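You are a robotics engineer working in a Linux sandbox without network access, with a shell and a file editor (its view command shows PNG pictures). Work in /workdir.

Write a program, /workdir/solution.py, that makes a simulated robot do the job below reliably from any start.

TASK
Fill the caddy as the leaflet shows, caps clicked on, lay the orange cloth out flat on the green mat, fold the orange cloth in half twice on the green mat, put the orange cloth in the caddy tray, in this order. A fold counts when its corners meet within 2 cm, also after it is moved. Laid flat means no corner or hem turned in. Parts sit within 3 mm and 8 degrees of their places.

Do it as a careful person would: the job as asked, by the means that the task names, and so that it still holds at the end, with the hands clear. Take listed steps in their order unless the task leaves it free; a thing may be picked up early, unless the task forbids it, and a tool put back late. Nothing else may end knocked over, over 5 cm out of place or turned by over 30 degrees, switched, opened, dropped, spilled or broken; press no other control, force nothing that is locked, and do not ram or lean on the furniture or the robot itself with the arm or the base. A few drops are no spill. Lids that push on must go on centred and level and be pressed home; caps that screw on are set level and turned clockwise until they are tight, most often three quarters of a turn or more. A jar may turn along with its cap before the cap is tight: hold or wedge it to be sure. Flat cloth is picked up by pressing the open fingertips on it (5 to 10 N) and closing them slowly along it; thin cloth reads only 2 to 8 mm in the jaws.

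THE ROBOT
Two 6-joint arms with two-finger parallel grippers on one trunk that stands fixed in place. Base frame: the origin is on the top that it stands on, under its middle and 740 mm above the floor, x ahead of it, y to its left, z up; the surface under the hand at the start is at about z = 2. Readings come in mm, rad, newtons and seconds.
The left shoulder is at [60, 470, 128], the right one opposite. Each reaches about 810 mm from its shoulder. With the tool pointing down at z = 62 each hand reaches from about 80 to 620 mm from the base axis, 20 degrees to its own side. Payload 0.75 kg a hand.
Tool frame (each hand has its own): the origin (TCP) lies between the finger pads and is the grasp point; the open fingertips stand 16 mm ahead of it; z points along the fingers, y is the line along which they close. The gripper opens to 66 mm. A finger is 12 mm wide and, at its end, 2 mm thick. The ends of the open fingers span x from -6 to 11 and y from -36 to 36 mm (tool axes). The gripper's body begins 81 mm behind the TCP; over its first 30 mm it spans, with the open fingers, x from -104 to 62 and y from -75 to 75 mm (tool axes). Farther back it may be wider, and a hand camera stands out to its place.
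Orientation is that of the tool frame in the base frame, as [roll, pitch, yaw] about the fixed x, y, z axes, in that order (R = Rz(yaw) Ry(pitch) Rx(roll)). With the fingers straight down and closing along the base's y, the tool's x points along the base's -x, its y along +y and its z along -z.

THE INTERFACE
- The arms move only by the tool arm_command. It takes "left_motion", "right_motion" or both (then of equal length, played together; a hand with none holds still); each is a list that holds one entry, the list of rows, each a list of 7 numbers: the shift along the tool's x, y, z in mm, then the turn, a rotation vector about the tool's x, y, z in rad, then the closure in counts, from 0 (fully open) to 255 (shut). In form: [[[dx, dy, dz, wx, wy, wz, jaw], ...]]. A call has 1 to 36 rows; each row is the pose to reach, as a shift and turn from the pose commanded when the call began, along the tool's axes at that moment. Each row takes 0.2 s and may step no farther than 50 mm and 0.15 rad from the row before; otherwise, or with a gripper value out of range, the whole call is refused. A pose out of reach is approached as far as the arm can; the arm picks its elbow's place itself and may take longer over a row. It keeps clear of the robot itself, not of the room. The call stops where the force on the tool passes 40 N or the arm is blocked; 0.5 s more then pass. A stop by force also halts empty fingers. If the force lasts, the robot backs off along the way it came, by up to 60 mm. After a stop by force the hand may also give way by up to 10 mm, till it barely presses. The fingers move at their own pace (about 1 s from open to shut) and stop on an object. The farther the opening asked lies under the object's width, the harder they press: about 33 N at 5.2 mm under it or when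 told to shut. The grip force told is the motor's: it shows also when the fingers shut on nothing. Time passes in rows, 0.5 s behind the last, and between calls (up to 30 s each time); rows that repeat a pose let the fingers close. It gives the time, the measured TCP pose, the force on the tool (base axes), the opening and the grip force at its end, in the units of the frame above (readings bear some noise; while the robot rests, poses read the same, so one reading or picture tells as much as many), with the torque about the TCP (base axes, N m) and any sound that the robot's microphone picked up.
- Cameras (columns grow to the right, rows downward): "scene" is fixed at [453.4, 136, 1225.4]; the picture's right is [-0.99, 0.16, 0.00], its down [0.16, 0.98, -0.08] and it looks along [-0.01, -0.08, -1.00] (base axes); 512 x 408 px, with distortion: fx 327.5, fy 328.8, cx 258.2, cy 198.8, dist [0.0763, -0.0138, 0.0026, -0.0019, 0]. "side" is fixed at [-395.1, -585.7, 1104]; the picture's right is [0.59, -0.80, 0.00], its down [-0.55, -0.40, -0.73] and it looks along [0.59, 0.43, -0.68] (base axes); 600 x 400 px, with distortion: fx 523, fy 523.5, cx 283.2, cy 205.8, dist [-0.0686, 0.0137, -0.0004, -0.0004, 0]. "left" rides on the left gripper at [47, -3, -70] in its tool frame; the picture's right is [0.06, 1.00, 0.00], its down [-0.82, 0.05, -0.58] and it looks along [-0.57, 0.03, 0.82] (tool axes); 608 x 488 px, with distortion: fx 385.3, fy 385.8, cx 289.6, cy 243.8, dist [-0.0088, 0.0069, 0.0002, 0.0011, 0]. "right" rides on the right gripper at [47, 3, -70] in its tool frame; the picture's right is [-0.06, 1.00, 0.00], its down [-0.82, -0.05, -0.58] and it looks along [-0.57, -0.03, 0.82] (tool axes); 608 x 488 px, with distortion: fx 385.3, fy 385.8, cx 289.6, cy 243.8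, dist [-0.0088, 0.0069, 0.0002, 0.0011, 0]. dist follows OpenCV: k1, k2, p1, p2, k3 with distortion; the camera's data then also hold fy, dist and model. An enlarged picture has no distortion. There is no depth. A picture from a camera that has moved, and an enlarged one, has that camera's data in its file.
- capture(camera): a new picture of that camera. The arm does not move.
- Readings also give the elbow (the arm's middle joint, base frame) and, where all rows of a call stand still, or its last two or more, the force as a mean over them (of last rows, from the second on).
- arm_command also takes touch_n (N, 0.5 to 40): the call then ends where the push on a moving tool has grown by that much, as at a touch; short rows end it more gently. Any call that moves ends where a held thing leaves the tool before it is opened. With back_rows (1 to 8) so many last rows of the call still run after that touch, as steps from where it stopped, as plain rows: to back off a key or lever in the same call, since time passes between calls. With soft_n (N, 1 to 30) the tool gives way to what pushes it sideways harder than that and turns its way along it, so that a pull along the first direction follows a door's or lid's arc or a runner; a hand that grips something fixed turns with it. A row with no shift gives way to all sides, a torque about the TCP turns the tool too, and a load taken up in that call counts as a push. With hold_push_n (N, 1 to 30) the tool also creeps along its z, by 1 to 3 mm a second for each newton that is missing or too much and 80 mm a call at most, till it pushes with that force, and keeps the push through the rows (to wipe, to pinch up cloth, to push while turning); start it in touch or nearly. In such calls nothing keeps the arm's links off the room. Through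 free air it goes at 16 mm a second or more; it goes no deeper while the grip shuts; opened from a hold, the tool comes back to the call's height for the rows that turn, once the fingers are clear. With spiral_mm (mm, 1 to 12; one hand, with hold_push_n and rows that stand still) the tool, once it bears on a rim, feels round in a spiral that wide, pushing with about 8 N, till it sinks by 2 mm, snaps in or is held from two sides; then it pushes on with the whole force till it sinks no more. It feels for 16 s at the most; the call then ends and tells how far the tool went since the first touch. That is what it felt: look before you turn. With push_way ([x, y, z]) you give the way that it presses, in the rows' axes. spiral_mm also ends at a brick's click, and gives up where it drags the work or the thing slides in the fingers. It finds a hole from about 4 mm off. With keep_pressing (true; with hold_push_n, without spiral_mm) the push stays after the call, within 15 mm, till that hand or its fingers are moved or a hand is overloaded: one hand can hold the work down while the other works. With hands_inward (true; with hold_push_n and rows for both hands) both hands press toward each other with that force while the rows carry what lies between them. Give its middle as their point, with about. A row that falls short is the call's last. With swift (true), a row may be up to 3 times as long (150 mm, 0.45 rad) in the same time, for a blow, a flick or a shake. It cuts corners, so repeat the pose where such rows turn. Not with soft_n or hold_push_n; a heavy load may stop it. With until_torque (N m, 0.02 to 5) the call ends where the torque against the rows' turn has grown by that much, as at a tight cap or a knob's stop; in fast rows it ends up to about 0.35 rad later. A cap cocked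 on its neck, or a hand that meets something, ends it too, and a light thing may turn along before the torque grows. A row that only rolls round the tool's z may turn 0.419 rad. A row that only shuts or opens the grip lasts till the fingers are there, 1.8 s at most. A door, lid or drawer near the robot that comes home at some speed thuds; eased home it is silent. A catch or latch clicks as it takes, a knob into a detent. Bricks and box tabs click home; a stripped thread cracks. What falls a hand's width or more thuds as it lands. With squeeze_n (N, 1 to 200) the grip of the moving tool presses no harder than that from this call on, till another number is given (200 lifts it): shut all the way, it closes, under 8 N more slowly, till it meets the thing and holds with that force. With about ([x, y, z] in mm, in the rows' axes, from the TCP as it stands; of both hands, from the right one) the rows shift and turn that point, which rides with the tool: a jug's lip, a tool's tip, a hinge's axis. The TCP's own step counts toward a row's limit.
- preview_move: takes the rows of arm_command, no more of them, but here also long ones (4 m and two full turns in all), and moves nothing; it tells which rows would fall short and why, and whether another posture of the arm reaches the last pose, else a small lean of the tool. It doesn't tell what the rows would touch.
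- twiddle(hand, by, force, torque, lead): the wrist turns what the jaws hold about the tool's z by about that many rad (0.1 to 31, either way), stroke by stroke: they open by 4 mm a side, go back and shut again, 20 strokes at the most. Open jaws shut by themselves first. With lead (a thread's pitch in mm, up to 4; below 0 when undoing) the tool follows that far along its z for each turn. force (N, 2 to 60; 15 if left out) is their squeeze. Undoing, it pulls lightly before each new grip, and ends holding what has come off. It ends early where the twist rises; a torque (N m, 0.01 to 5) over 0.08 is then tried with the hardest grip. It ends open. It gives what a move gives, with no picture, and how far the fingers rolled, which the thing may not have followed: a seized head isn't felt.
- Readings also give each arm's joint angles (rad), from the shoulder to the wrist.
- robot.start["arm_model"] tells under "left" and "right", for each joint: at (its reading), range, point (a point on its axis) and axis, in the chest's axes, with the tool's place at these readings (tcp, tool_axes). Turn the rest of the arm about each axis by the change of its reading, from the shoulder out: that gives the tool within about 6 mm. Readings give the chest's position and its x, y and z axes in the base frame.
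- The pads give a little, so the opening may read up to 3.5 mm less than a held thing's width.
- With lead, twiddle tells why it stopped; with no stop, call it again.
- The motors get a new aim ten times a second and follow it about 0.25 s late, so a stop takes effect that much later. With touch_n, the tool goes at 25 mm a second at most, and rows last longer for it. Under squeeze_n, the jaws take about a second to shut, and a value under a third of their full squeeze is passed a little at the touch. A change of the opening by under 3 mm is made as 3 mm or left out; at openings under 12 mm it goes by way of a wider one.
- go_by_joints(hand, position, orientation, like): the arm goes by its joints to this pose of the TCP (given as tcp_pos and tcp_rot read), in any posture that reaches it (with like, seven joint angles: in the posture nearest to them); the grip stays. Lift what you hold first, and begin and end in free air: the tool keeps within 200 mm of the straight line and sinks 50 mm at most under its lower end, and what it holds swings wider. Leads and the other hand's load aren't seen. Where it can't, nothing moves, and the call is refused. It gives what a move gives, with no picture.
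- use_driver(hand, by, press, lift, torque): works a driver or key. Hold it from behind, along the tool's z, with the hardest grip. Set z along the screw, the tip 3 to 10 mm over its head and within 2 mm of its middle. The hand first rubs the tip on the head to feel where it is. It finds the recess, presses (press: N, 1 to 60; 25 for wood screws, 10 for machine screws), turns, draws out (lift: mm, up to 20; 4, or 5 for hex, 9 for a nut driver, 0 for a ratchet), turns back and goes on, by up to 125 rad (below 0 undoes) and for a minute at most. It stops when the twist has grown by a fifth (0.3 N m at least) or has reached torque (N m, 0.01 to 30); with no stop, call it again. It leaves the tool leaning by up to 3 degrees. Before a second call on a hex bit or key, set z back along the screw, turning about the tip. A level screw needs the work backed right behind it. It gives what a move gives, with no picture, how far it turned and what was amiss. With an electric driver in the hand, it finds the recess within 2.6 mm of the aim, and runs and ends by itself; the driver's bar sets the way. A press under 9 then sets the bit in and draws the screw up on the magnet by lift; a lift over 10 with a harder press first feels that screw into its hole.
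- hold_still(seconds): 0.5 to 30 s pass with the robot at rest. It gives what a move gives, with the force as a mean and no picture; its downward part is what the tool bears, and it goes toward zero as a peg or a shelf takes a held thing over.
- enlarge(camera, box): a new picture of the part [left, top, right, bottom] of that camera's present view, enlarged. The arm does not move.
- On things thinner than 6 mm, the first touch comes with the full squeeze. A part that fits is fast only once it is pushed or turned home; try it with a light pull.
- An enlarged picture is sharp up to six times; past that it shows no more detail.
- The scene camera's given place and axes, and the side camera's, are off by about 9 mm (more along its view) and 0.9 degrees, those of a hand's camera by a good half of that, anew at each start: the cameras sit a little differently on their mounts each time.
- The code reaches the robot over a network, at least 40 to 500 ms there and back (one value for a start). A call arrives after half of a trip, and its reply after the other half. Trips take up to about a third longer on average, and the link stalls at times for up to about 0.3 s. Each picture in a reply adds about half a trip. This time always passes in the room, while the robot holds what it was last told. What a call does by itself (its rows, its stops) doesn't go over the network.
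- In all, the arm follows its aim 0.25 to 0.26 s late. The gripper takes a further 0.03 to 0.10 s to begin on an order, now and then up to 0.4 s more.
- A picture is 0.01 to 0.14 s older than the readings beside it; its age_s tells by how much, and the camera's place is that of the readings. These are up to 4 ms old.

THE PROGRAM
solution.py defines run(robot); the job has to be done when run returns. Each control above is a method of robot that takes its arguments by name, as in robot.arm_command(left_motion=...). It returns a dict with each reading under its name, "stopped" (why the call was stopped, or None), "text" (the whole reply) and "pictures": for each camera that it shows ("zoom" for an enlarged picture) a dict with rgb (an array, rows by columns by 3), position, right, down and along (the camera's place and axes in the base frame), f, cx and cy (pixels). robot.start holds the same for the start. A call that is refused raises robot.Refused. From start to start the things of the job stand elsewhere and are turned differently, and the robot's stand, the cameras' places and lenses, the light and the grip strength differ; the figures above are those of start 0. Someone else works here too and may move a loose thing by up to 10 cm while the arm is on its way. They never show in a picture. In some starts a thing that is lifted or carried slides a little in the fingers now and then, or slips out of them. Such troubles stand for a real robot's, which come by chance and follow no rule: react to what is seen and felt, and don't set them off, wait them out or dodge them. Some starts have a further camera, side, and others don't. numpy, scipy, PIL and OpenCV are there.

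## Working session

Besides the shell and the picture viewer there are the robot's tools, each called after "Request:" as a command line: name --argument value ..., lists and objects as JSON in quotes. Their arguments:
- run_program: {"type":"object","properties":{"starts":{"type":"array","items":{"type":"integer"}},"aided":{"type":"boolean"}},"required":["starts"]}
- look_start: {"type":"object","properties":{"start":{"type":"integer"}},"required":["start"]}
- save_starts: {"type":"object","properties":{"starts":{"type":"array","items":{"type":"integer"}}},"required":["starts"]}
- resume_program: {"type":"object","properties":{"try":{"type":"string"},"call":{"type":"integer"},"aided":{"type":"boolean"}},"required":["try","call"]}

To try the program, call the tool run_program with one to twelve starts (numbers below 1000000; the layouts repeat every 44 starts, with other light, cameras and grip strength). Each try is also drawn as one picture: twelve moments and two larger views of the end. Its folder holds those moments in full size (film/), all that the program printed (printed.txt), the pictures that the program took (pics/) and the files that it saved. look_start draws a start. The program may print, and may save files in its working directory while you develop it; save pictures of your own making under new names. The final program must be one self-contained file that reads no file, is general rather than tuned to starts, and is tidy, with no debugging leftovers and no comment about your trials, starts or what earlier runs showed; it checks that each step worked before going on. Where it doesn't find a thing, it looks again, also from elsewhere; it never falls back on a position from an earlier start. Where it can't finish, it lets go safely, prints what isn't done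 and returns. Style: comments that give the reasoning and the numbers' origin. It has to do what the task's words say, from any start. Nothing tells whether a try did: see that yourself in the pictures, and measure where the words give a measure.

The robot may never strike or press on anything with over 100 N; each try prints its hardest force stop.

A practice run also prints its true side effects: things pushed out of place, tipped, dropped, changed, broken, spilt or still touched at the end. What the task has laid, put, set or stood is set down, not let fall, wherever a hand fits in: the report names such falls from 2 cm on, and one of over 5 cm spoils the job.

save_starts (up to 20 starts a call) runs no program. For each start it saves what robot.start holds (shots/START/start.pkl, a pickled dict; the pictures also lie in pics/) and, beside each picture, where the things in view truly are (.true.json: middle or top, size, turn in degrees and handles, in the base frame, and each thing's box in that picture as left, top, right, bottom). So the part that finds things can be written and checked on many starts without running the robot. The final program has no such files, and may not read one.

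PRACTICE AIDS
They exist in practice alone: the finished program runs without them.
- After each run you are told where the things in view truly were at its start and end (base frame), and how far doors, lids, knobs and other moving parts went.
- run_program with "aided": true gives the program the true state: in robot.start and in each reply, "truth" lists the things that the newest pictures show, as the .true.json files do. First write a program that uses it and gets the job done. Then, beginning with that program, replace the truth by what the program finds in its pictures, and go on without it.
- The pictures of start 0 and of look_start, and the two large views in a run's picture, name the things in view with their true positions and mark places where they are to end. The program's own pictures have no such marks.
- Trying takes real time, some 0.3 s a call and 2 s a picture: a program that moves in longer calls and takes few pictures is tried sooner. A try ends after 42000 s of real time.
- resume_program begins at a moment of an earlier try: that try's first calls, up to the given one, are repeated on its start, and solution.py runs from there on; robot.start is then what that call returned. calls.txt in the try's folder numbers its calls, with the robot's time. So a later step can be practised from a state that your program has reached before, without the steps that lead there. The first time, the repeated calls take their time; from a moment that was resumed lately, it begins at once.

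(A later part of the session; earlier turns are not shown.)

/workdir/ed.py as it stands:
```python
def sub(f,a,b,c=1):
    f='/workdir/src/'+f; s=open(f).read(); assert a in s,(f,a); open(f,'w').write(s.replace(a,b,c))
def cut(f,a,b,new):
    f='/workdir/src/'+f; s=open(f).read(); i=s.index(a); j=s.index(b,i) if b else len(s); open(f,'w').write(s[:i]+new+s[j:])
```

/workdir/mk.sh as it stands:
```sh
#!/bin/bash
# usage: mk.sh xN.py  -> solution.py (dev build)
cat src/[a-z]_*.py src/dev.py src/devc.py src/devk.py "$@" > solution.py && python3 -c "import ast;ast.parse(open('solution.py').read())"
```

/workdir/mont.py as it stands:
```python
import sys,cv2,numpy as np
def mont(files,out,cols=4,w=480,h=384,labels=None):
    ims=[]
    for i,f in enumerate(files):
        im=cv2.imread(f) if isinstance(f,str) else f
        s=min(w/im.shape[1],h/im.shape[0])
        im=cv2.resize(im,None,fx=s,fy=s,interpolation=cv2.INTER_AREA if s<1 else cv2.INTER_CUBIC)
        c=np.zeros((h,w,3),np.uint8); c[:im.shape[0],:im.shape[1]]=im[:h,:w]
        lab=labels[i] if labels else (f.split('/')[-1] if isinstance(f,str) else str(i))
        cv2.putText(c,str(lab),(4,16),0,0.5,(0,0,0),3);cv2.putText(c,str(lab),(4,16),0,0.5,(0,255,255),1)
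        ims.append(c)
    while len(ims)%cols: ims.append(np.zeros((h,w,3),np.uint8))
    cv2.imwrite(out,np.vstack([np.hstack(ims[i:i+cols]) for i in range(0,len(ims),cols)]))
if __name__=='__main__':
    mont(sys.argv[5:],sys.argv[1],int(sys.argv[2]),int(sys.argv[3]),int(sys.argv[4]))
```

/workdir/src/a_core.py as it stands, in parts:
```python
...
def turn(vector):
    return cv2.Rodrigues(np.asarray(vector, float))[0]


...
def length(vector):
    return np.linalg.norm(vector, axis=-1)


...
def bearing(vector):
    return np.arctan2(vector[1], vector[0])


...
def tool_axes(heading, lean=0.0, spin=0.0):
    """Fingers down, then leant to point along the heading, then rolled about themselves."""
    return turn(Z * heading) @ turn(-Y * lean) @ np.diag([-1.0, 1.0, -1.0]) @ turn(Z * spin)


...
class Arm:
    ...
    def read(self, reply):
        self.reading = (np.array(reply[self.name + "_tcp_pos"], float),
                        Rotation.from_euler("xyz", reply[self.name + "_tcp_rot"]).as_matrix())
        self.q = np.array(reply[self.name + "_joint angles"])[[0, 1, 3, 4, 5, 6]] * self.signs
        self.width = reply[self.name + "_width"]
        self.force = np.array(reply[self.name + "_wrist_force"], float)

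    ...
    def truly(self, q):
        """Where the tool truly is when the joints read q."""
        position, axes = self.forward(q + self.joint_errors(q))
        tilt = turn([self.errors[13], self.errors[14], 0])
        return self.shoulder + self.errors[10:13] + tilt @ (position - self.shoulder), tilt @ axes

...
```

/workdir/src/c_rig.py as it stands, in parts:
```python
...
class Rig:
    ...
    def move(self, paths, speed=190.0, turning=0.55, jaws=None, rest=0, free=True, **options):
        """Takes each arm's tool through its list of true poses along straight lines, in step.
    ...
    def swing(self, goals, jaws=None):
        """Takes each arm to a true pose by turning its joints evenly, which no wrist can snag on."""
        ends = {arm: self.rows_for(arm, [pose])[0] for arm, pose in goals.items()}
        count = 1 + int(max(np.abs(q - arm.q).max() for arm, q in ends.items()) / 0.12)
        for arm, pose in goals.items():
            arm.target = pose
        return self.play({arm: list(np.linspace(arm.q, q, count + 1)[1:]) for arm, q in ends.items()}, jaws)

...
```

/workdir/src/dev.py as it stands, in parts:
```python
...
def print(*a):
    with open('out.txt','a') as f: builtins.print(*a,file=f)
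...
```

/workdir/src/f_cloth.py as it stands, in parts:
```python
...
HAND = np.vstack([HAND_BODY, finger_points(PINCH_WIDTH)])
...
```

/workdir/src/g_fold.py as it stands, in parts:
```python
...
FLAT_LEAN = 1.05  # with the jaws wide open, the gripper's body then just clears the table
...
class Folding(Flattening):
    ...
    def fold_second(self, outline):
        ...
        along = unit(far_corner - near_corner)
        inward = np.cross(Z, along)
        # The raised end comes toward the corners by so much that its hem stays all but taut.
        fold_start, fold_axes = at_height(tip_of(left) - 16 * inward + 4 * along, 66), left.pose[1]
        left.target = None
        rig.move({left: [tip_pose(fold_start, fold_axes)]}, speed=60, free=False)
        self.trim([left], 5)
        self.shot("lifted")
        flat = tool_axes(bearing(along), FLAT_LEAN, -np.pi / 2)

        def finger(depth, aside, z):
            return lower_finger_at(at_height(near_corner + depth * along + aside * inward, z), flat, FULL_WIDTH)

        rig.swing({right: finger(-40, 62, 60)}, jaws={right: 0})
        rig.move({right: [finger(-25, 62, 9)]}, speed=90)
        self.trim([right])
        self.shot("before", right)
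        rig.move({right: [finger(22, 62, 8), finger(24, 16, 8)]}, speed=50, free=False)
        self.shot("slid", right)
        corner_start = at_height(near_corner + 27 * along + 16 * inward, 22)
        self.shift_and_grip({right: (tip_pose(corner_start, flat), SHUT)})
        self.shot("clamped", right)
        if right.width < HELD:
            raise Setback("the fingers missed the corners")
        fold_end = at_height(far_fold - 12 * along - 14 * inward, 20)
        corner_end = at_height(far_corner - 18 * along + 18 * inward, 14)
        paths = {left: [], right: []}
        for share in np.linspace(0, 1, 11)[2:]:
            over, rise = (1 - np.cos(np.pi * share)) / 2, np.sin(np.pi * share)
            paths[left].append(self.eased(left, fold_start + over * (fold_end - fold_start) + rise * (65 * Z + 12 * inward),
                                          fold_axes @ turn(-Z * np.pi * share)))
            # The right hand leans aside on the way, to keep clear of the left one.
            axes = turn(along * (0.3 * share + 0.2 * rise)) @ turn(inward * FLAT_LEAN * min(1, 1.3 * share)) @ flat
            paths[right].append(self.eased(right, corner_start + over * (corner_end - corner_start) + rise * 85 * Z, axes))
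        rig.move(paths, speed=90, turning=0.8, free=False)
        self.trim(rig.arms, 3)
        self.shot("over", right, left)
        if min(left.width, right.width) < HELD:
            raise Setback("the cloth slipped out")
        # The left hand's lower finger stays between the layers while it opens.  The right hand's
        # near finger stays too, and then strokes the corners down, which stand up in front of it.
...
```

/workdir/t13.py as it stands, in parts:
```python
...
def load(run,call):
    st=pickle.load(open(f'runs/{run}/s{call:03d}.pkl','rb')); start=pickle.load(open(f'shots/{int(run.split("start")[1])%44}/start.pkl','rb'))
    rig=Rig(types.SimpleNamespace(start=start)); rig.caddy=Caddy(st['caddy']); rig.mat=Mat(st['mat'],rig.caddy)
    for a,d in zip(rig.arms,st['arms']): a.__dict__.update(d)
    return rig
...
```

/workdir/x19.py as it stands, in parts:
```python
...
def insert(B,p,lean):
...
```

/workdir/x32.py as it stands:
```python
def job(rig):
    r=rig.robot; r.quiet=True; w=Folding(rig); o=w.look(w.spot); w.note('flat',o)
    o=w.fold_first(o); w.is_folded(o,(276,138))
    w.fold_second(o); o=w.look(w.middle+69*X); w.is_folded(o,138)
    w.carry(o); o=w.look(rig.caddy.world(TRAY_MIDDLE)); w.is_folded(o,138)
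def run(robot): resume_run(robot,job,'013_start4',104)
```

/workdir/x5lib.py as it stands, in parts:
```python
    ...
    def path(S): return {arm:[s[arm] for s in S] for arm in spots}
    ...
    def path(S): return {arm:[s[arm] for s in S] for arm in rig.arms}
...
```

```bash
cd /workdir; python3 -c "
import pickle,numpy as np
np.set_printoptions(suppress=True,linewidth=200,precision=2)
L=pickle.load(open('runs/039_start4/log.pkl','rb'))
for d in L[-4:]:
    print(d['call'],d.get('stopped'),d.get('right_joint angles'),d.get('right_tcp_pos'),d.get('left_joint angles'),d.get('left_elbow'),d.get('right_elbow'))
print(L[-1]['text'][:700])
print(np.array(L[-1]['kw']['right_motion'][0]).shape)
"; cat dry5.py | head -60; sed -n 150,300p src/a_core.py
```

```text
arm_command None [0.946, -0.033, 0.0, 1.337, -0.003, 1.881, 0.01] [253.8, -202.6, 309.9] [1.168, 0.44, 0.0, 1.798, 0.585, 0.459, -2.41] [130.9, 303.1, 374.0] [89.1, -430.1, 429.9]
capture None None None None None None
arm_command None [0.946, -0.035, 0.0, 1.339, -0.003, 1.881, 0.01] [253.5, -203.0, 309.9] [1.176, 0.396, 0.0, 1.66, 0.433, 0.628, -2.218] [126.0, 311.9, 382.1] [89.1, -430.1, 429.9]
arm_command None [1.384, 0.197, 0.0, 1.691, -0.639, 1.592, 0.396] [241.6, -150.1, 166.0] [1.178, 0.396, 0.0, 1.656, 0.431, 0.632, -2.218] [125.1, 312.0, 382.1] [82.0, -354.9, 411.1]
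time_s: 254.2
left_tcp_pos: [217.5, -38.4, 73.5]
left_tcp_rot: [2.588, 0.07, 0.018]
left_wrist_force: [0.4, -0.8, -4.4]
left_torque: [-0.11, 0.02, 0.03]
left_width: 1.7
left_finger_force: 32.6
left_joint angles: [1.178, 0.396, 0.0, 1.656, 0.431, 0.632, -2.218]
left_elbow: [125.1, 312.0, 382.1]
right_tcp_pos: [241.6, -150.1, 166.0]
right_tcp_rot: [-2.433, -0.084, -2.085]
right_wrist_force: [1.1, 1.8, 2.7]
right_torque: [-0.14, 0.09, 0.02]
right_width: 65.7
right_finger_force: 0.0
right_joint angles: [1.384, 0.197, 0.0, 1.691, -0.639, 1.592, 0.396]
right_elbow: [82.0, -354.9, 411.1]
right hand out of reach, approached as far as the arm can: row 9 (row 9: the arm would meet the other arm; short
(17, 7)
exec(open('/workdir/dry4.py').read().split("if len(sys.argv)==1")[0])
V=len(sys.argv)>1
def nt(s,tag,o=None,pair=()):
    S['tag']=tag=tag.split()[0]
    if V: print(tag,[a.q.round(1) for a in rig.arms],[a.pose[1][:,2].round(1) for a in rig.arms])
    if tag=='laid': S['poly']=rect(w.middle+dx/3*X,level(a/3),276,140)
ClothHands.note=nt; Folding.trim=lambda *a:None
def sg(s,orders):
    for arm,(p,j) in orders.items(): s.rig.move({arm:[p]})
Folding.shift_and_grip=sg
for my in (-40,-90,-140)[:1 if V else 3]:
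  for dx,a in ((0,0),(12,.12),(-15,-.12))[:1 if V else 3]:
    rig,w=make(my); print(my,dx,a); S['poly']=rect(w.spot+dx*X,level(a),276,276); o=w.look(w.spot)
    attempt('f',lambda:w.fold_second(w.fold_first(o)))
    S['poly']=rect(w.middle+(69+dx/3)*X,level(a/3),140,140); o=w.look(w.middle); attempt('carry',lambda:w.carry(o))


class Arm:
    def __init__(self, name, start):
        self.name = name
        self.shoulder = np.array(start["arm_model"][name]["point"][1], float) + [0, 0, start["chest position"][2]]
        self.errors = np.zeros(len(ERROR_SPREAD))
        # The left arm is the right one's mirror image, so three of its joints count backwards.
        self.signs = np.array([-1, 1, 1, -1, 1, -1]) if name == "left" else np.ones(6)
        self.jaw = 0
        self.read(start)
        self.way = np.zeros(6)
        self.lead = np.array([-FRICTION, 0 * FRICTION, FRICTION])
        self.goal = self.q
        self.aim = self.forward(self.q + GIVE * self.weight(self.q))
        self.aim_known = False
        self.target = None
        # The camera's mount as the task's text gives it: pitched by 35 degrees, rolled by 0.06 rad.
        roll = turn(Z * (-0.06 if name == "left" else 0.06))
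        self.mount = (roll @ [47.0, 0, -70.0], roll @ turn(-Y * np.radians(35)) @ turn(Z * np.pi / 2))
        self.lens = Camera(start["pictures"][name])
        self.sightings, self.tips = [], None

    def read(self, reply):
        self.reading = (np.array(reply[self.name + "_tcp_pos"], float),
                        Rotation.from_euler("xyz", reply[self.name + "_tcp_rot"]).as_matrix())
        self.q = np.array(reply[self.name + "_joint angles"])[[0, 1, 3, 4, 5, 6]] * self.signs
        self.width = reply[self.name + "_width"]
        self.force = np.array(reply[self.name + "_wrist_force"], float)

    def links(self, q):
        """The tool's pose, and each joint's axis and a point on it."""
        waist = turn(Z * q[0])
        upper = waist @ turn(Y * (q[1] + KINK - np.pi / 2))
        fore = upper @ turn(Y * (q[2] - KINK))
        rolled = fore @ turn(X * q[3])
        hand = rolled @ turn(Y * q[4]) @ turn(X * q[5])
        elbow = self.shoulder + UPPER_ARM * upper[:, 0]
        wrist = elbow + FOREARM * fore[:, 0]
        return ((wrist + WRIST * hand[:, 0], hand @ FLANGE),
                np.array([Z, waist[:, 1], waist[:, 1], fore[:, 0], rolled[:, 1], hand[:, 0]]),
                np.array([self.shoulder, self.shoulder, elbow, wrist, wrist, wrist]))

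    def forward(self, q):
        return self.links(q)[0]

    def inverse(self, pose):
        """The joints for a pose, with the wrist bent the way that it starts; None out of reach."""
        position, axes = pose
        wrist = position - WRIST * axes[:, 2] - self.shoulder
        cosine = (wrist @ wrist - UPPER_ARM ** 2 - FOREARM ** 2) / (2 * UPPER_ARM * FOREARM)
        if abs(cosine) > 1:
            return None
        bend = np.arccos(cosine)
        rise = (np.arctan2(wrist[2], np.hypot(wrist[0], wrist[1]))
                + np.arctan2(FOREARM * np.sin(bend), UPPER_ARM + FOREARM * np.cos(bend)))
        m = (turn(Z * bearing(wrist)) @ turn(Y * (bend - rise))).T @ axes @ FLANGE.T
        return np.array([bearing(wrist), np.pi / 2 - rise - KINK, bend + KINK, np.arctan2(m[1, 0], -m[2, 0]),
                         np.arccos(np.clip(m[0, 0], -1, 1)), np.arctan2(m[0, 1], m[0, 2])])

    def weight(self, q):
        """The arm's weight as a moment about each joint (kg m), from rough masses of its links."""
        (position, axes), joint_axes, points = self.links(q)
        centres = np.array([(points[1] + points[2]) / 2, (points[2] + points[3]) / 2, points[3],
                            position - 90 * axes[:, 2]])
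        masses = np.array([1.0, 0.9, 0.3, 0.8]) * (np.array([2, 3, 5, 6]) > np.arange(6)[:, None])
        arms = masses @ centres - masses.sum(1)[:, None] * points
        return (arms[:, 0] * joint_axes[:, 1] - arms[:, 1] * joint_axes[:, 0]) / 1000

    def joint_errors(self, q):
        return self.errors[:6] + np.r_[0, self.errors[6:10], 0] * self.weight(q)

    def truly(self, q):
        """Where the tool truly is when the joints read q."""
        position, axes = self.forward(q + self.joint_errors(q))
        tilt = turn([self.errors[13], self.errors[14], 0])
        return self.shoulder + self.errors[10:13] + tilt @ (position - self.shoulder), tilt @ axes

    def joints_for(self, pose):
        """What the joints have to read for the tool to be truly at this pose; None out of reach."""
        tilt = turn([self.errors[13], self.errors[14], 0]).T
        true_q = self.inverse((self.shoulder + tilt @ (pose[0] - self.shoulder - self.errors[10:13]), tilt @ pose[1]))
        if true_q is None:
            return None
        q = true_q - self.joint_errors(true_q - self.errors[:6])
        return q if np.all((q > LOWEST) & (q < HIGHEST)) else None

    def reaches(self, pose, elbow=0.45):
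        """Whether the pose can be had with elbow and wrist bent; straight, they fall short of commands."""
        q = self.joints_for(pose)
        return q is not None and q[2] > elbow and q[4] > 0.22

    def read_camera(self, camera):
        """A picture's own pose is free of the readings' noise, so it gives the joints best."""
        axes = camera.axes @ self.mount[1].T
        q = self.inverse((camera.position - axes @ self.mount[0], axes))
        if q is not None and np.abs(q - self.q).max() < 0.1:
            self.q = q

    def true_mount(self, errors=None):
        errors = self.errors if errors is None else errors
        return self.mount[0] + errors[15:18], turn(errors[18:21]) @ self.mount[1]

    def eye(self, pose):
        """The hand camera's pose when the tool is at this one."""
        offset, axes = self.true_mount()
        return pose[0] + pose[1] @ offset, pose[1] @ axes

    def eye_slopes(self, q):
        """How the hand camera shifts and turns with each of the arm's errors, as columns."""
        pose, joint_axes, points = self.links(q + self.joint_errors(q))
        eye, none = self.eye(pose)[0], np.zeros((3, 3))
        joints = np.c_[np.cross(joint_axes, eye - points), joint_axes].T
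        tilts = np.c_[np.cross([X, Y], eye - self.shoulder), [X, Y]].T
        return np.c_[joints, (joints * self.weight(q))[:, 1:5], np.r_[np.eye(3), none], tilts,
                     np.r_[pose[1], none], np.r_[none, pose[1]]]

    @property
    def pose(self):
        return self.truly(self.q)

    def heading(self, point):
        return bearing(np.asarray(point)[:2] - self.shoulder[:2])

    def sinking_way(self):
        """The way to shift the command so that the soft joints press straight down and don't wander."""
        (position, _), joint_axes, points = self.links(self.q)
        slopes = np.cross(joint_axes, position - points)
        # Friction holds part of the load, so that about 0.7 of the springs' give shows.
        return unit(0.7 * unit(-(SOFTNESS * slopes[:, 2]) @ slopes) - 0.3 * Z)

    def command_for(self, q):
        """The pose to command so that the joints go on to q, given the way that each goes."""
        change = q - self.goal
        self.way = np.where(np.abs(change) > 3e-4, np.sign(change), self.way)
        self.goal = np.where(np.abs(change) > 3e-4, q, self.goal)
        self.aim_q = q + GIVE * self.weight(q) + self.lead[self.way.astype(int) + 1, np.arange(6)]
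        return self.forward(self.aim_q)

    def learn(self, start_q):
        """After a free move: what is left to the goal corrects the command or the joints' leads."""
        short = self.goal - self.q
        if not self.aim_known:
            # Pressing shifts the command by an amount that isn't told, but doesn't turn it.
            self.aim = (self.aim[0] + self.reading[0] - self.forward(self.goal)[0], self.aim[1])
            self.aim_known = True
        elif np.abs(short).max() < 0.04:
            moved = np.abs(self.q - start_q) > 0.001
            self.lead[self.way.astype(int) + 1, np.arange(6)] += 0.6 * short * moved
            usual = np.outer([-1, 0, 1], FRICTION)
            self.lead = usual + np.clip(self.lead - usual, -0.015, 0.015)
```

```bash
cd /workdir; python3 -c "
import pickle,numpy as np
L=pickle.load(open('runs/039_start4/log.pkl','rb'))
print(L[-1]['text'][680:1200])
"; cat dry4.py | head -70; grep -n "HAND_BODY" -A8 src/d_parts.py src/e_caddy.py src/b_sight.py | head -50; python3 mont.py v/a.png 3 500 400 runs/039_start4/pics/16*_*.png runs/039_start4/film/*1[12]*.png 2>&1 | tail -1; ls runs/039_start4/film | head -30
```

```text
the other arm; short by 5.0 mm and 0.035 rad)
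right joints allow a turn about the tool's z of: [2.618, 0.0]
chest position: [0.1, -0.2, 128.1]
chest axes: [[1.0, 0.0, 0.0], [0.0, 1.0, 0.0], [0.0, 0.0, 1.0]]
"""kinematic dry run of the cloth work on synthetic pictures: python3 dry4.py [rims]"""
import sys,os,types,builtins,pickle,time,traceback
src=open('/workdir/solution.py').read(); G={}; exec(src,G); globals().update(G); print=builtins.print; G['print']=print
os.makedirs('/tmp/dry',exist_ok=True); os.chdir('/tmp/dry'); S={}
def play(self,plans,jaws=None,free=True,**o):
    for arm,plan in plans.items():
        Q=np.array([arm.q]+list(plan)); st=np.abs(np.diff(Q,axis=0)).max(); arm.q=arm.goal=Q[-1]; g=[S['w'].gap(arm.truly(q)) for q in Q[1:]]
        if Q[1:,2].min()<.5 or np.abs(Q[1:,4]).min()<.2 or st>.35 or (min(g)<6 and S['tag'] not in('scoop','in')):
            print('  WARN',S['tag'],arm.name,(arm.truly(Q[1+np.argmin(g)])[0]).round(),'elbow %.2f pitch %.2f step %.2f gap %.0f'%(Q[1:,2].min(),np.abs(Q[1:,4]).min(),st,min(g)))
    if len(plans)==2:
        P=[np.array([a.truly(q)[0]+HAND[::7]@a.truly(q)[1].T for q in plan]) for a,plan in plans.items()]; d=length(P[0][:,:,None]-P[1][:,None]).min()
        if d<20: print('  HANDS',S['tag'],round(d))
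    return dict(stopped=None,text='')
def picture(s,a):
    c=a.lens.placed(*a.eye(a.pose)); im=np.zeros((488,608,3),np.uint8); im[:]=(70,150,90); cv2.fillPoly(im,[c.project(S['poly'][c.depth(S['poly'])>30]).astype(np.int32)],(220,130,40)); c.rgb=im; return c
def send(s,rows,**k):
    for a,r in rows.items():
        if 'push_way' in k and abs((a.aim[1]@k['push_way'])[2])<.5: continue
    return dict(stopped=None,text='')
Arm.width=property(lambda s:2.,lambda s,v:None); Rig.play=play; Rig.send=send; Rig.fix_aim=lambda s,a:None; Rig.settle=lambda *a,**k:None; Rig.picture=picture; Rig.look=picture
def note(s,tag,o=None,pair=()):
    S['tag']=tag[:12]
    if pair: S['pair']=tag+' '+' '.join('c%d:%.0f/%.2f'%(np.argmin(length(S['C']-v.place)),length(S['C']-v.place).min(),v.belief) for v in pair)
ClothHands.note=note
def rect(c,u,a,b):
    v=np.cross(Z,u); K=[c+u*a/2*i+v*b/2*j for i,j in((1,1),(1,-1),(-1,-1),(-1,1),(1,1))]; return np.vstack([np.linspace(K[k],K[k+1],30) for k in range(4)])
def make(my):
    rig=Rig(types.SimpleNamespace(start=pickle.load(open('/workdir/shots/0/start.pkl','rb')),Refused=KeyError)); rig.caddy=Caddy((337,my+320,0)); rig.mat=Mat((374,my,0),rig.caddy)
    S['tag']='home'; w=S['w']=Folding(rig); rig.go_home(rig.arms); return rig,w
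def attempt(name,f):
    S['tag']=name
    try: f()
    except Trouble as e: print("  TROUBLE",name,S["tag"],e,[f.lineno for f in traceback.extract_tb(e.__traceback__)],traceback.extract_tb(e.__traceback__)[-2].line[:90])
if len(sys.argv)==1:
  for my in (-40,-90,-140):
    rig,w=make(my)
    for dx,a in ((0,0),(18,.12),(-18,-.12)):
        print(my,dx,a); S['poly']=rect(w.spot+dx*X,level(a),276,276); S['C']=S['poly'][:120:30]; o=w.look(w.spot); attempt('smooth',lambda:w.smooth(o)); attempt('fold1',lambda:w.fold_first(o))
        attempt('lay',lambda:w.lay(o,w.plan_lay(o,w.vertices(o))))
        S['poly']=rect(w.middle+dx/2*X,turn(Z*a/2)@w.askew,140,276); o=w.look(w.middle); attempt('fold2',lambda:w.fold_second(o))
        S['poly']=rect(w.middle-27*X+13*Y+dx/2*X,level(a/2),140,140); o=w.look(w.middle); attempt('carry',lambda:w.carry(o)); attempt('trail',lambda:w.trail(o,w.vertices(o)))
else:
  for f,rim,V,area,C,tag in pickle.load(open('/workdir/cache_o.pkl','rb')):
    rig,w=make(round(pickle.load(open('/workdir/'+f,'rb'))['mat'][1]/50+.8)*50-40); S['poly']=rim; S['C']=C; S['pair']='trail'; o=w.look(rim.mean(0)); t=time.time(); vs=w.vertices(o)
    pp=area>24000 and w.plan_lay(o,vs); print(f[5:-4].replace('_start',':'),area//1000,S['pair'],'%.1fs'%(time.time()-t) if time.time()-t>2 else '')
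    attempt('go',lambda:w.lay(o,pp) if pp else w.trail(o,vs))
src/d_parts.py:267:HAND_BODY = np.vstack([box_points((-35, -75, -111), (35, 75, -81), 13), box_points((-104, -35, -135), (-35, 35, -81), 13),
src/d_parts.py-268-                       box_points((-40, -40, -200), (40, 40, -111), 30),
src/d_parts.py-269-                       [(x, y, z) for x, z in ((38, -76), (47, -70), (56, -64), (64, -58), (72, -77), (62, -111))
src/d_parts.py-270-                        for y in range(-22, 23, 11)]])
src/d_parts.py-271-LINE_OF_SIGHT = np.linspace((47, 0, -70), (20, 0, -5), 7)
src/d_parts.py-272-
src/d_parts.py-273-
src/d_parts.py-274-def finger_points(width):
src/d_parts.py-275-    """The fingers taper toward their ends: 10 by 2 mm there, 54 by 24 mm at the body."""
--
src/e_caddy.py:41:        own = np.vstack([HAND_BODY, fingers, LINE_OF_SIGHT] + ([] if load is None else [load]))
src/e_caddy.py-42-        points = np.array([place + own @ axes.T for place, axes in poses])
src/e_caddy.py:43:        hand = points[:, :len(HAND_BODY) + len(fingers)].reshape(-1, 3)
src/e_caddy.py-44-        every = points.reshape(-1, 3)
src/e_caddy.py:45:        gaps = [room_gap(self.rig.mat, every), 4 + points[:, :len(HAND_BODY), 2].min(),
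src/e_caddy.py-46-                4 + box_gap(self.rig.caddy.own(hand), np.r_[-CADDY_HALF, 0], np.r_[CADDY_HALF, CADDY_TOP]).min()]
src/e_caddy.py-47-        return min(gaps + [part_gap(part, every) for part in self.parts if part.foot is not None and part not in skip])
src/e_caddy.py-48-
src/e_caddy.py-49-    def way_in(self, pose, heading, lean, part, foot, upright):
src/e_caddy.py-50-        """The best of a few ways down to this pose."""
src/e_caddy.py-51-        load, best = (part.skin((foot, Z)) - pose[0]) @ pose[1], None
src/e_caddy.py-52-        # Far out, the hand has to come up as it draws back, or the wrist would straighten.
src/e_caddy.py-53-        for slant, easing in [(0, 0)] if upright or lean == 0 else [(0.8, 0), (0.4, 0), (0.8, 0.5), (0.4, 0.5), (0, 0)]:
00_191s.png
01_204s.png
02_204s.png
03_214s.png
04_214s.png
05_226s.png
06_226s.png
07_240s.png
08_240s.png
09_254s.png
10_254s.png
11_254s.png
```

```bash
cd /workdir; cat x31.py | cut -c1-260 | head -60; grep -v sight runs/038_start4/out.txt | cut -c1-220 | head -24
```

```text
class F3(Folding):
    def shot(self,tag,*arms):
        for a in arms: self.rig.picture(a)
        self.note(tag)
    def shovel(self,point,axes,width):
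        """pose with the lower fingertip at point"""
        y=axes[:,1]; return tip_pose(point+y*np.sign(y[2])*(width/2+1),axes)
    def tilted(self,arm,tip,axes,about,tilt):
        for t in np.arange(tilt,-0.25,-0.05):
            pose=tip_pose(tip,turn(about*t)@axes)
            if arm.reaches(pose,0.7) and self.gap(pose)>6: return pose
        return self.eased(arm,tip,turn(about*(tilt if arm is self.rig.left else -0.2))@axes)
    def fold_first(self,outline):
        rig,L,R=self.rig,self.rig.left,self.rig.right
        far_left,far_right,near_right,near_left=outline.corners(X)
        ends=(near_left+near_right)/2,(far_left+far_right)/2; along=unit(ends[1]-ends[0]); inwards=along,-along
        spots={}
        for arm,end,inward,yaw in zip(rig.arms,ends,inwards,(bearing(-along),bearing(-along))):
            tip=outline.edge(end,inward)+11*inward; spots[arm]=tip,needed(self.hand_at(arm,tip,yaw,True))[1]
        self.hover({arm:drawn_back(spot,100) for arm,spot in spots.items()})
        for arm,inward in zip(rig.arms,inwards):
            tip,axes=spots[arm]
            spots[arm]=Outline([rig.picture(arm)],tip,120).edge(tip-11*inward,inward,12)+11*inward,axes
        todo=dict(spots)
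        for w in (33,40,46):
            missed=self.pinch(todo,w); self.shot('pinched',*todo); todo={a:spots[a] for a in missed}
            if not todo: break
            self.lift(missed,35)
        else: raise Setback('missed')
        c=self.c; lead=np.cross(Z,c); end=self.centre+55*lead
        tips=[spots[a][0] for a in rig.arms]; middle=np.mean(tips,0); half=at_height(tips[1]-tips[0],0)/2; angle=wrap(bearing(c)-bearing(half))
        def go(steps,arms=rig.arms,**o):
            rig.move({arm:[self.tilted(arm,at_height(place,z)+(1 if arm is R else -1)*turn(Z*angle*share)@half,turn(Z*angle*share)@tool_axes(bearing(-along)),-c,tilt) for place,z,share,tilt in steps] for arm in arms},speed=105,free=False,**o)
        steps=[(end-back*lead,z,1,tilt) for back,z,tilt in [(162,167,0.4),(103,96,0.5),(35,28,0.6),(0,11,0.6)]]
        start=steps[0][0]
        go([(middle,50,0,0),(middle+0.15*(start-middle),162,0,0)],rest=1)
        go([((middle+start)/2,169,0.5,.2),steps[0]],rest=3); self.note('hang')
        go(steps[1:]); self.note('laid')
        rig.stay({R:jaw_for(16)},rows=3)
        go([(end+20*lead,12,1,.6),(end+22*lead,60,1,.3),(end+10*lead,150,1,0)],[R]); rig.fix_aim(R)
        rig.swing({R:next(p for p in (rig.view_of(R,self.centre,0,l,0,420,.15) for l in np.arange(0,.9,.1)) if R.reaches(p,.6))},jaws={R:0})
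        return Outline([rig.look(R)],self.centre)
    def fold_second(self,outline):
        rig,L,R=self.rig,self.rig.left,self.rig.right
        hem_end,hem_start,P,Q=outline.corners(np.cross(self.c,Z)); c=unit(hem_end-hem_start); n=np.cross(c,Z)
        print('corners',hem_end,hem_start,P,Q,'tip',tip_of(L))
        hp=L.pose[1]; p0=tip_of(L); L.target=None
        rig.move({L:[tip_pose(at_height(p0+13*n+5*c,self.high),hp)]},speed=60,free=False); self.shot('lifted',L)
        hk=tool_axes(bearing(c),1.05,-np.pi/2)
        entry=at_height(hem_start-55*n,5)
        rig.swing({R:drawn_back((entry+40*Z,hk),60)},jaws={R:0}); self.shot('k hover',R)
        rig.move({R:[self.shovel(entry-20*c+10*Z,hk,66)]}); rig.settle([R],1.5,2)
        rig.move({R:[self.shovel(entry-20*c,hk,66)]},speed=60); self.shot('k before',R,L)
        rig.move({R:[self.shovel(entry+20*c,hk,66)]},speed=50,free=False); self.shot('k in',R)
        rig.move({R:[self.shovel(entry+20*c+35*n,hk,66)]},speed=50,free=False); self.shot('k slid',R,L)
        k0=entry+22*c+35*n+18*Z
        R.jaw=SHUT; plan=rig.rows_for(R,[between(R.target,tip_pose(k0,hk),s) for s in np.linspace(.15,1,7)])
        rig.send({R:[(R.forward(q),R.command_for(q)) for q in plan]},gradually=True); R.target=tip_pose(k0,hk)
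        self.shot('k shut',R,L)
        k1=at_height(hem_end-20*n-20*c,12); p1=at_height(Q-11*c+14*n,15)
K #107 t=193 w=10 |flat | [65.9, 65.9] |[[223, 127, 5], [237, -149, 4], [511, -131, 3], [498, 141, 6]] 1.0 9.0
K #120 t=221 w=128 |pinch | [1.7, 1.7] |[[221, 109, 5], [238, -136, 3], [514, -114, 3], [497, 129, 6]] 0.9 16.0
K #122 t=221 w=138 |pinched | [1.7, 1.7] |[[221, 109, 5], [238, -136, 3], [514, -114, 3], [497, 129, 6]] 0.9 16.0
K #124 t=229 w=214 |hang | [1.9, 1.7] |[[214, -226, 35], [208, -246, 49], [479, -253, 38], [483, -225, 37]] 0.12 170.0
K #125 t=233 w=253 |laid | [1.7, 1.7] |[[222, -187, 3], [211, -186, 6], [485, -184, 3], [496, -145, 3]] 0.48 22.0
K #131 t=245 w=379 |f1 | [1.7, 65.9] |[[221, -185, 3], [213, -184, 6], [488, -173, 3], [496, -145, 3]] 0.5 16.0
corners [ 489.  -168.8    3. ] [ 213.9 -181.5    3. ] [226.1 -43.3   3. ] [489.3 -38.3   3. ] tip [217.6 -59.7   4.5]
K #133 t=248 w=407 |lifted | [1.7, 65.9] |[[221, -185, 3], [213, -184, 6], [487, -173, 3], [495, -145, 3]] 0.49 55.0
K #135 t=253 w=453 |k hover | [1.7, 65.9] |[[220, -186, 3], [212, -184, 6], [485, -173, 3], [493, -146, 3]] 0.48 56.0
K #141 t=258 w=505 |k before | [1.7, 65.9] |[[220, -186, 3], [212, -184, 6], [485, -173, 3], [493, -146, 3]] 0.48 58.0
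K #143 t=261 w=526 |k in | [1.7, 65.7] |[[220, -185, 3], [212, -184, 6], [485, -173, 3], [493, -146, 3]] 0.48 59.0
K #146 t=263 w=554 |k slid | [1.7, 65.9] |[[222, -188, 8], [216, -187, 15], [485, -173, 3], [493, -146, 3]] 0.48 60.0
K #149 t=267 w=588 |k shut | [1.7, 2.1] |[[226, -189, 27], [219, -187, 33], [484, -173, 3], [493, -146, 3]] 0.48 61.0
K #153 t=273 w=669 |top | [1.7, 2.1] |[[343, -175, 105], [343, -173, 115], [484, -172, 3], [493, -146, 3]] 0.29 128.0
K #157 t=280 w=758 |over | [1.9, 2.1] |[[466, -169, 24], [469, -165, 31], [485, -171, 3], [493, -146, 3]] 0.24 36.0
K #160 t=283 w=794 |open | [17.3, 18.1] |[[469, -170, 31], [476, -162, 36], [485, -171, 3], [493, -146, 3]] 0.25 37.0
K #163 t=287 w=826 |off | [17.9, 18.1] |[[496, -151, 24], [512, -138, 4], [495, -153, 3], [495, -140, 3]] 0.27 24.0
K #168 t=294 w=845 |box [147. 135.] fill 0.959 hidden 0 | [65.7, 65.9] |[[496, -151, 24], [512, -138, 4], [495, -153, 3], [495, -140, 3]] 0.27 24.0
```

```bash
cd /workdir; python3 - <<'E'
import sys; sys.path.insert(0,'/workdir')
from ed import *
sub('g_fold.py',"""        rig.swing({right: finger(-40, 62, 60)}, jaws={right: 0})
        rig.move({right: [finger(-25, 62, 9)]}, speed=90)
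""","""        rig.swing({right: finger(-35, -50, 70)}, jaws={right: 0})
        rig.move({right: [finger(-30, 10, 25), finger(-25, 62, 9)]}, speed=110)
""")
s=open('dry4.py').read()
a=s.index("    if len(plans)==2:"); b=s.index("    return dict(stopped=None,text='')\ndef picture")
s=s[:a]+"""    from scipy.spatial import cKDTree
    n=len(next(iter(plans.values()))); d=999
    for k in range(n):
        P=[a.truly(plans[a][k] if a in plans else a.q) for a in self.arms]
        if length(P[0][0]-P[1][0])<400:
            P=[p[0]+HAND@p[1].T for p in P]; d=min(d,cKDTree(P[0]).query(P[1])[0].min())
    if d<22: print('  HANDS',S['tag'],round(d))
"""+s[b:]
open('dry4.py','w').write(s)
E
./mk.sh x32.py; python3 dry5.py 2>&1 | head -50
```

```text
-40 0 0
  HANDS lifted 19
  HANDS lifted 12
  HANDS before 3
  HANDS clamped 6
  HANDS over 19
  HANDS over 16
-40 12 0.12
  HANDS lifted 17
  HANDS before 5
  HANDS clamped 11
  HANDS over 18
  HANDS over 16
-40 -15 -0.12
  HANDS lifted 14
  HANDS lifted 6
  HANDS before 4
  HANDS clamped 6
  HANDS over 17
  HANDS over 17
-90 0 0
  HANDS lifted 19
  HANDS lifted 12
  HANDS before 3
  HANDS clamped 6
  HANDS over 19
  HANDS over 16
-90 12 0.12
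  HANDS lifted 17
  HANDS before 5
  HANDS clamped 11
  HANDS over 18
  HANDS over 16
-90 -15 -0.12
  HANDS lifted 14
  HANDS lifted 6
  HANDS before 4
  HANDS clamped 6
  HANDS over 17
  HANDS over 17
-140 0 0
  HANDS lifted 19
  HANDS lifted 12
  HANDS before 4
  HANDS clamped 6
  HANDS over 21
-140 12 0.12
  TROUBLE f f a hand has no room there [36, 14, 2238, 1952] 
-140 -15 -0.12
  HANDS lifted 13
```

```bash
cd /workdir; python3 - <<'E'
import sys; sys.path.insert(0,'/workdir')
from ed import *
sub('g_fold.py',"""        flat = tool_axes(bearing(along), FLAT_LEAN, -np.pi / 2)
""","""        # The right hand comes in askew, and leans farther aside on its way, to keep clear of the left one.
        flat = tool_axes(bearing(along) + 0.3, FLAT_LEAN, -np.pi / 2)
""")
sub('g_fold.py',"""            # The right hand leans aside on the way, to keep clear of the left one.
            axes = turn(along * (0.3 * share + 0.2 * rise)) @ turn""","""            axes = turn(along * (0.1 * share + 0.15 * rise)) @ turn""")
E
./mk.sh x32.py; python3 dry5.py 2>&1 | head -50
```

```text
-40 0 0
  HANDS before 15
  HANDS clamped 20
  HANDS over 20
  HANDS over 17
-40 12 0.12
  HANDS before 21
  WARN clamped right [ 469. -139.   30.] elbow 1.40 pitch 0.37 step 0.38 gap 24
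  HANDS over 20
  HANDS over 17
-40 -15 -0.12
  HANDS before 10
  HANDS clamped 18
  HANDS over 20
  HANDS over 16
-90 0 0
  HANDS before 15
  HANDS clamped 20
  HANDS over 20
  HANDS over 17
-90 12 0.12
  HANDS before 21
  WARN clamped right [ 469. -139.   30.] elbow 1.40 pitch 0.37 step 0.38 gap 24
  HANDS over 20
  HANDS over 17
-90 -15 -0.12
  HANDS before 10
  HANDS clamped 18
  HANDS over 20
  HANDS over 16
-140 0 0
  HANDS before 15
  WARN clamped right [ 464. -183.   30.] elbow 1.56 pitch 0.37 step 0.41 gap 30
  HANDS clamped 20
  HANDS over 21
-140 12 0.12
  TROUBLE f f a hand has no room there [36, 14, 2238, 1952] 
-140 -15 -0.12
  HANDS before 10
  HANDS clamped 18
```

Request:
resume_program --try "013_start4" --call 104 --aided true

```text
start 4: the program ran to its end; ended at 312 s after 66 calls; force stops 0; side effects: ck cloth is still touched; picture: runs/040_start4/film.png
truly, at the start (base frame, mm): screen spray middle [591.0, 235.0, 45.0], turned 178.0 degrees; putty pot middle [669.0, 275.0, 22.0], turned -3.0 degrees; red dust brush middle [560.0, 317.0, 39.0], turned -81.0 degrees; yellow swab tube middle [461.0, 411.0, 35.0], turned 150.0 degrees; teal spray cap middle [656.0, -19.0, 13.0], turned -50.0 degrees; purple pot cap middle [680.0, 442.0, 5.0], turned -62.0 degrees; black tube cap middle [689.0, 157.0, 7.0], turned 75.0 degrees; orange cloth middle [283.0, -396.0, 15.0], its own corners [[262.0, -416.0, 1.0], [351.0, -465.0, 1.0], [293.0, -464.0, 33.0], [276.0, -298.0, 1.0]], 21% lying open; green mat top [374.0, -40.0, 2.0], turned -90.0 degrees; caddy tray top [306.0, 280.0, 4.0], turned -90.0 degrees; yellow mended phone middle [467.0, 755.0, 77.0], turned -90.0 degrees; green mended phone middle [467.0,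 675.0, 77.0], turned -90.0 degrees; test charger middle [345.0, 795.0, 19.0], turned -90.0 degrees; blue mended phone middle [467.0, 835.0, 77.0], turned -90.0 degrees; black mended phone middle [467.0, 595.0, 77.0], turned -90.0 degrees; charging lead plug middle [324.0, 602.0, 4.0], turned 0.0 degrees
truly, at the end (base frame, mm): screen spray middle [591.0, 235.0, 45.0], turned 178.0 degrees; putty pot middle [669.0, 275.0, 22.0], turned -3.0 degrees; red dust brush middle [560.0, 317.0, 39.0], turned -81.0 degrees; yellow swab tube middle [461.0, 411.0, 35.0], turned 150.0 degrees; teal spray cap middle [656.0, -19.0, 13.0], turned -50.0 degrees; purple pot cap middle [680.0, 442.0, 5.0], turned -62.0 degrees; black tube cap middle [689.0, 157.0, 7.0], turned 75.0 degrees; orange cloth middle [433.0, -91.0, 8.0], its own corners [[512.0, -155.0, 15.0], [515.0, -147.0, 3.0], [475.0, -153.0, 3.0], [477.0, -152.0, 3.0]], 27% lying open; green mat top [374.0, -40.0, 2.0], turned -90.0 degrees; caddy tray top [306.0, 280.0, 4.0], turned -90.0 degrees; care caddy middle [337.0, 280.0, 12.0], turned -90.0 degrees; caddy leaflet middle [646.0, -285.0, 133.0], turned -90.0 degrees
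```

```bash
cd /workdir; grep -v sight runs/040_start4/out.txt | cut -c1-260 | tail -n +5 | head -30; ls runs/040_start4/pics/*.png | tail -n +10 | xargs -n1 basename | tr '\n' ' '
```

```text
K #133 t=248 w=396 |box [285. 143.] fill 0.964 hidden 27 | [1.9, 65.7] |[[220, -161, 3], [217, -159, 7], [493, -159, 4], [496, -158, 3]] 0.5 21.0
K #134 t=251 w=423 |lifted [227,-53,,65] [,258,-198,,295] | [1.9, 65.7] |[[216, -159, 3], [212, -157, 6], [489, -155, 4], [492, -154, 3]] 0.47 74.0
K #140 t=261 w=506 |before [227,-54,,67] [207,-90,,37] | [1.9, 65.7] |[[214, -158, 3], [211, -156, 6], [487, -154, 4], [491, -153, 3]] 0.47 77.0
K #142 t=265 w=538 |slid [227,-55,,69] [,260,-146,,,43] | [1.9, 65.7] |[[245, -162, 15], [220, -169, 28], [487, -154, 4], [490, -153, 3]] 0.47 78.0
K #144 t=267 w=556 |clamped [227,-55,,69] [,251,-154,,,25] | [1.9, 2.1] |[[249, -164, 25], [227, -174, 40], [486, -153, 4], [489, -152, 3]] 0.47 79.0
K #152 t=281 w=677 |over [489,-36,,20] [,479,-140,,,13] | [1.7, 2.1] |[[479, -146, 15], [479, -146, 40], [479, -150, 3], [484, -153, 2]] 0.22 40.0
K #154 t=285 w=701 |open [486,-45,,24] [,486,-139,,,12] | [21.9, 35.9] |[[467, -147, 29], [498, -145, 34], [481, -151, 3], [484, -153, 2]] 0.24 34.0
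K #156 t=288 w=718 |off [486,,-6,,92] [,509,-152,,105] | [21.9, 35.9] |[[520, -153, 16], [519, -146, 3], [482, -153, 4], [484, -153, 3]] 0.27 25.0
K #161 t=294 w=733 |box [153. 137.] fill 0.932 hidden 0 | [65.9, 65.9] |[[520, -153, 16], [519, -146, 3], [482, -153, 4], [484, -153, 3]] 0.27 25.0
K #165 t=304 w=751 |down [437,-19,,21] [,294,-398,,265] | [46.0, 65.9] |[[520, -153, 16], [519, -146, 3], [482, -153, 4], [484, -153, 3]] 0.27 25.0
K #168 t=309 w=788 |slid [446,-48,,21] [,294,-398,,264] | [46.0, 65.9] |[[520, -156, 15], [521, -147, 3], [482, -154, 3], [484, -153, 3]] 0.26 27.0
K #170 t=311 w=816 |scoop [444,-32,,,6] [,294,-398,,264] | [0.0, 65.9] |[[519, -156, 15], [522, -148, 3], [482, -154, 3], [484, -153, 3]] 0.27 27.0
Traceback (most recent call last):
  File "solution.py", line 2468, in resume_run
    try: job(rig)
         ~~~^^^^^
  File "solution.py", line 2515, in job
    w.carry(o); o=w.look(rig.caddy.world(TRAY_MIDDLE)); w.is_folded(o,138)
    ~~~~~~~^^^
  File "solution.py", line 2360, in carry
    raise Setback("the fingers missed the cloth")
<run_path>.Setback: the fingers missed the cloth

175_right.png 177_right.png 185_right.png 186_left.png 188_right.png 191_right.png 195_left.png 196_right.png 201_left.png 204_left.png 206_left.png 
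```

```bash
cd /workdir; ls runs/040_start4/pics/*.png | xargs -n1 basename | tr '\n' ' '; cd runs/040_start4/pics; python3 /workdir/mont.py /workdir/v/a.png 4 456 366 $(ls *.png | tail -n 12)
```

```text
132_right.png 134_left.png 135_right.png 137_left.png 138_right.png 144_left.png 145_right.png 165_right.png 173_right.png 175_right.png 177_right.png 185_right.png 186_left.png 188_right.png 191_right.png 195_left.png 196_right.png 201_left.png 204_left.png 206_left.png 
```

View /workdir/v/a.png

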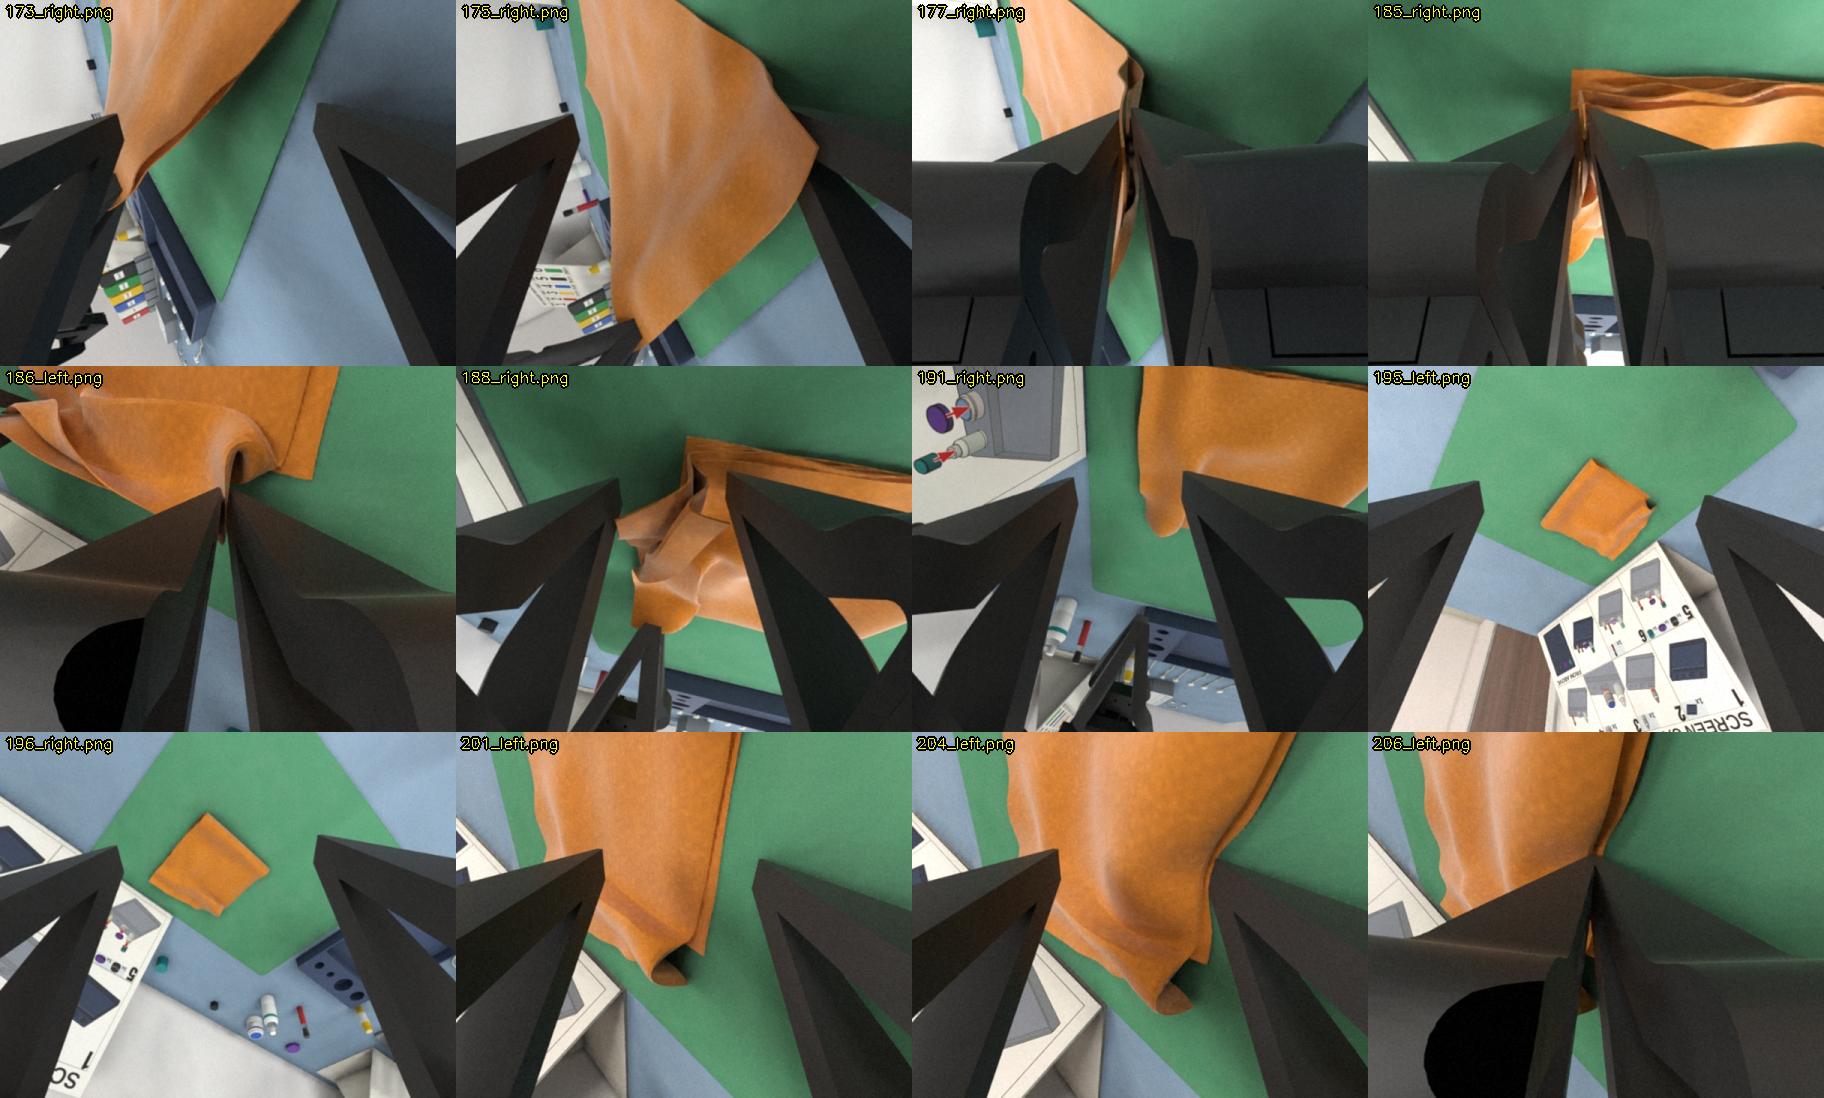

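```bash
cd /workdir; ls x*.py | tr '\n' ' '; grep -n "def carry" -A34 g_fold_v2.py | cut -c1-200 | head -50; grep -ln "rim" x*.py | tr '\n' ' '
```

```text
x1.py x10.py x11.py x12.py x13.py x14.py x15.py x16.py x17.py x18.py x19.py x2.py x20.py x21.py x3.py x30.py x31.py x32.py x4.py x5.py x5lib.py x6.py x7.py x8.py x9.py 102:    def carry(self, outline):
103-        """The left hand scoops up the folded edge next to the caddy and draws the cloth over the rim."""
104-        rig, arm, caddy = self.rig, self.rig.left, self.rig.caddy
105-        axes, size = outline.box(X)
106-        way, depth, gap = axes[:, 1], 28, 10
107-        far_left, _, _, near_left = outline.corners(X)
108-        edge = outline.edge((far_left + near_left) / 2, -way)
109-        # The outer fingertip stands on the mat, the inner one on four layers.
110-        hand = turn(np.cross(Z, way) * 0.1) @ tool_axes(bearing(axes[:, 0]), 0.2)
111-        self.hover({arm: tip_pose(edge + 110 * Z, hand)})
112-        edge = Outline([rig.picture(arm)], edge, 120).edge(edge, -way, 20)
113-        self.touch({arm: (edge + (gap - depth) / 2 * way + 2 * Z, hand)}, depth + gap, 6)
114-        self.slide({arm: (-((depth + gap) / 2 + 4) * way, SHUT)}, 6)
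115-        self.note("scoop")
116-        if arm.width < HELD:
117-            raise Setback("the fingers missed the cloth")
118-        way = caddy.axes[:, 1]
119-        tray = at_height(caddy.world(TRAY_MIDDLE), 0)
120-        end = tray + (size[1] / 2 - depth + 10) * way
121-
122-        def held(place, z, tilt):
123-            return tip_pose(at_height(place, z), turn(np.cross(Z, way) * tilt) @ tool_axes(caddy.place[2], 0.2))
124-
125-        rig.move({arm: [held(tip_of(arm) + 15 * way, 28, 0.3), held(tray - 141 * way, 70, 0.5), held(tray - 66 * way, 70, 0.5),
126-                        held(end - 50 * way, 45, 0.4), held(end, 12, 0.3)]}, speed=90, free=False)
127-        self.note("in")
128-        rig.stay({arm: jaw_for(20)}, rows=3)
129-        rig.move({arm: [held(end + 5 * way, 60, 0.3), held(end, 150, 0)]}, speed=90, free=False)
130-        rig.fix_aim(arm)
131-
132-    def fold(self, around):
133-        """Returns the outline of the cloth, folded twice.  A fold that came out badly is laid flat again."""
134-        for _ in range(self.fold_tries):
135-            outline = self.flatten(around)
136-            self.note("flat", outline)
x10.py x11.py x12.py x13.py x14.py x4.py x5.py x5lib.py x6.py x7.py x9.py 
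```

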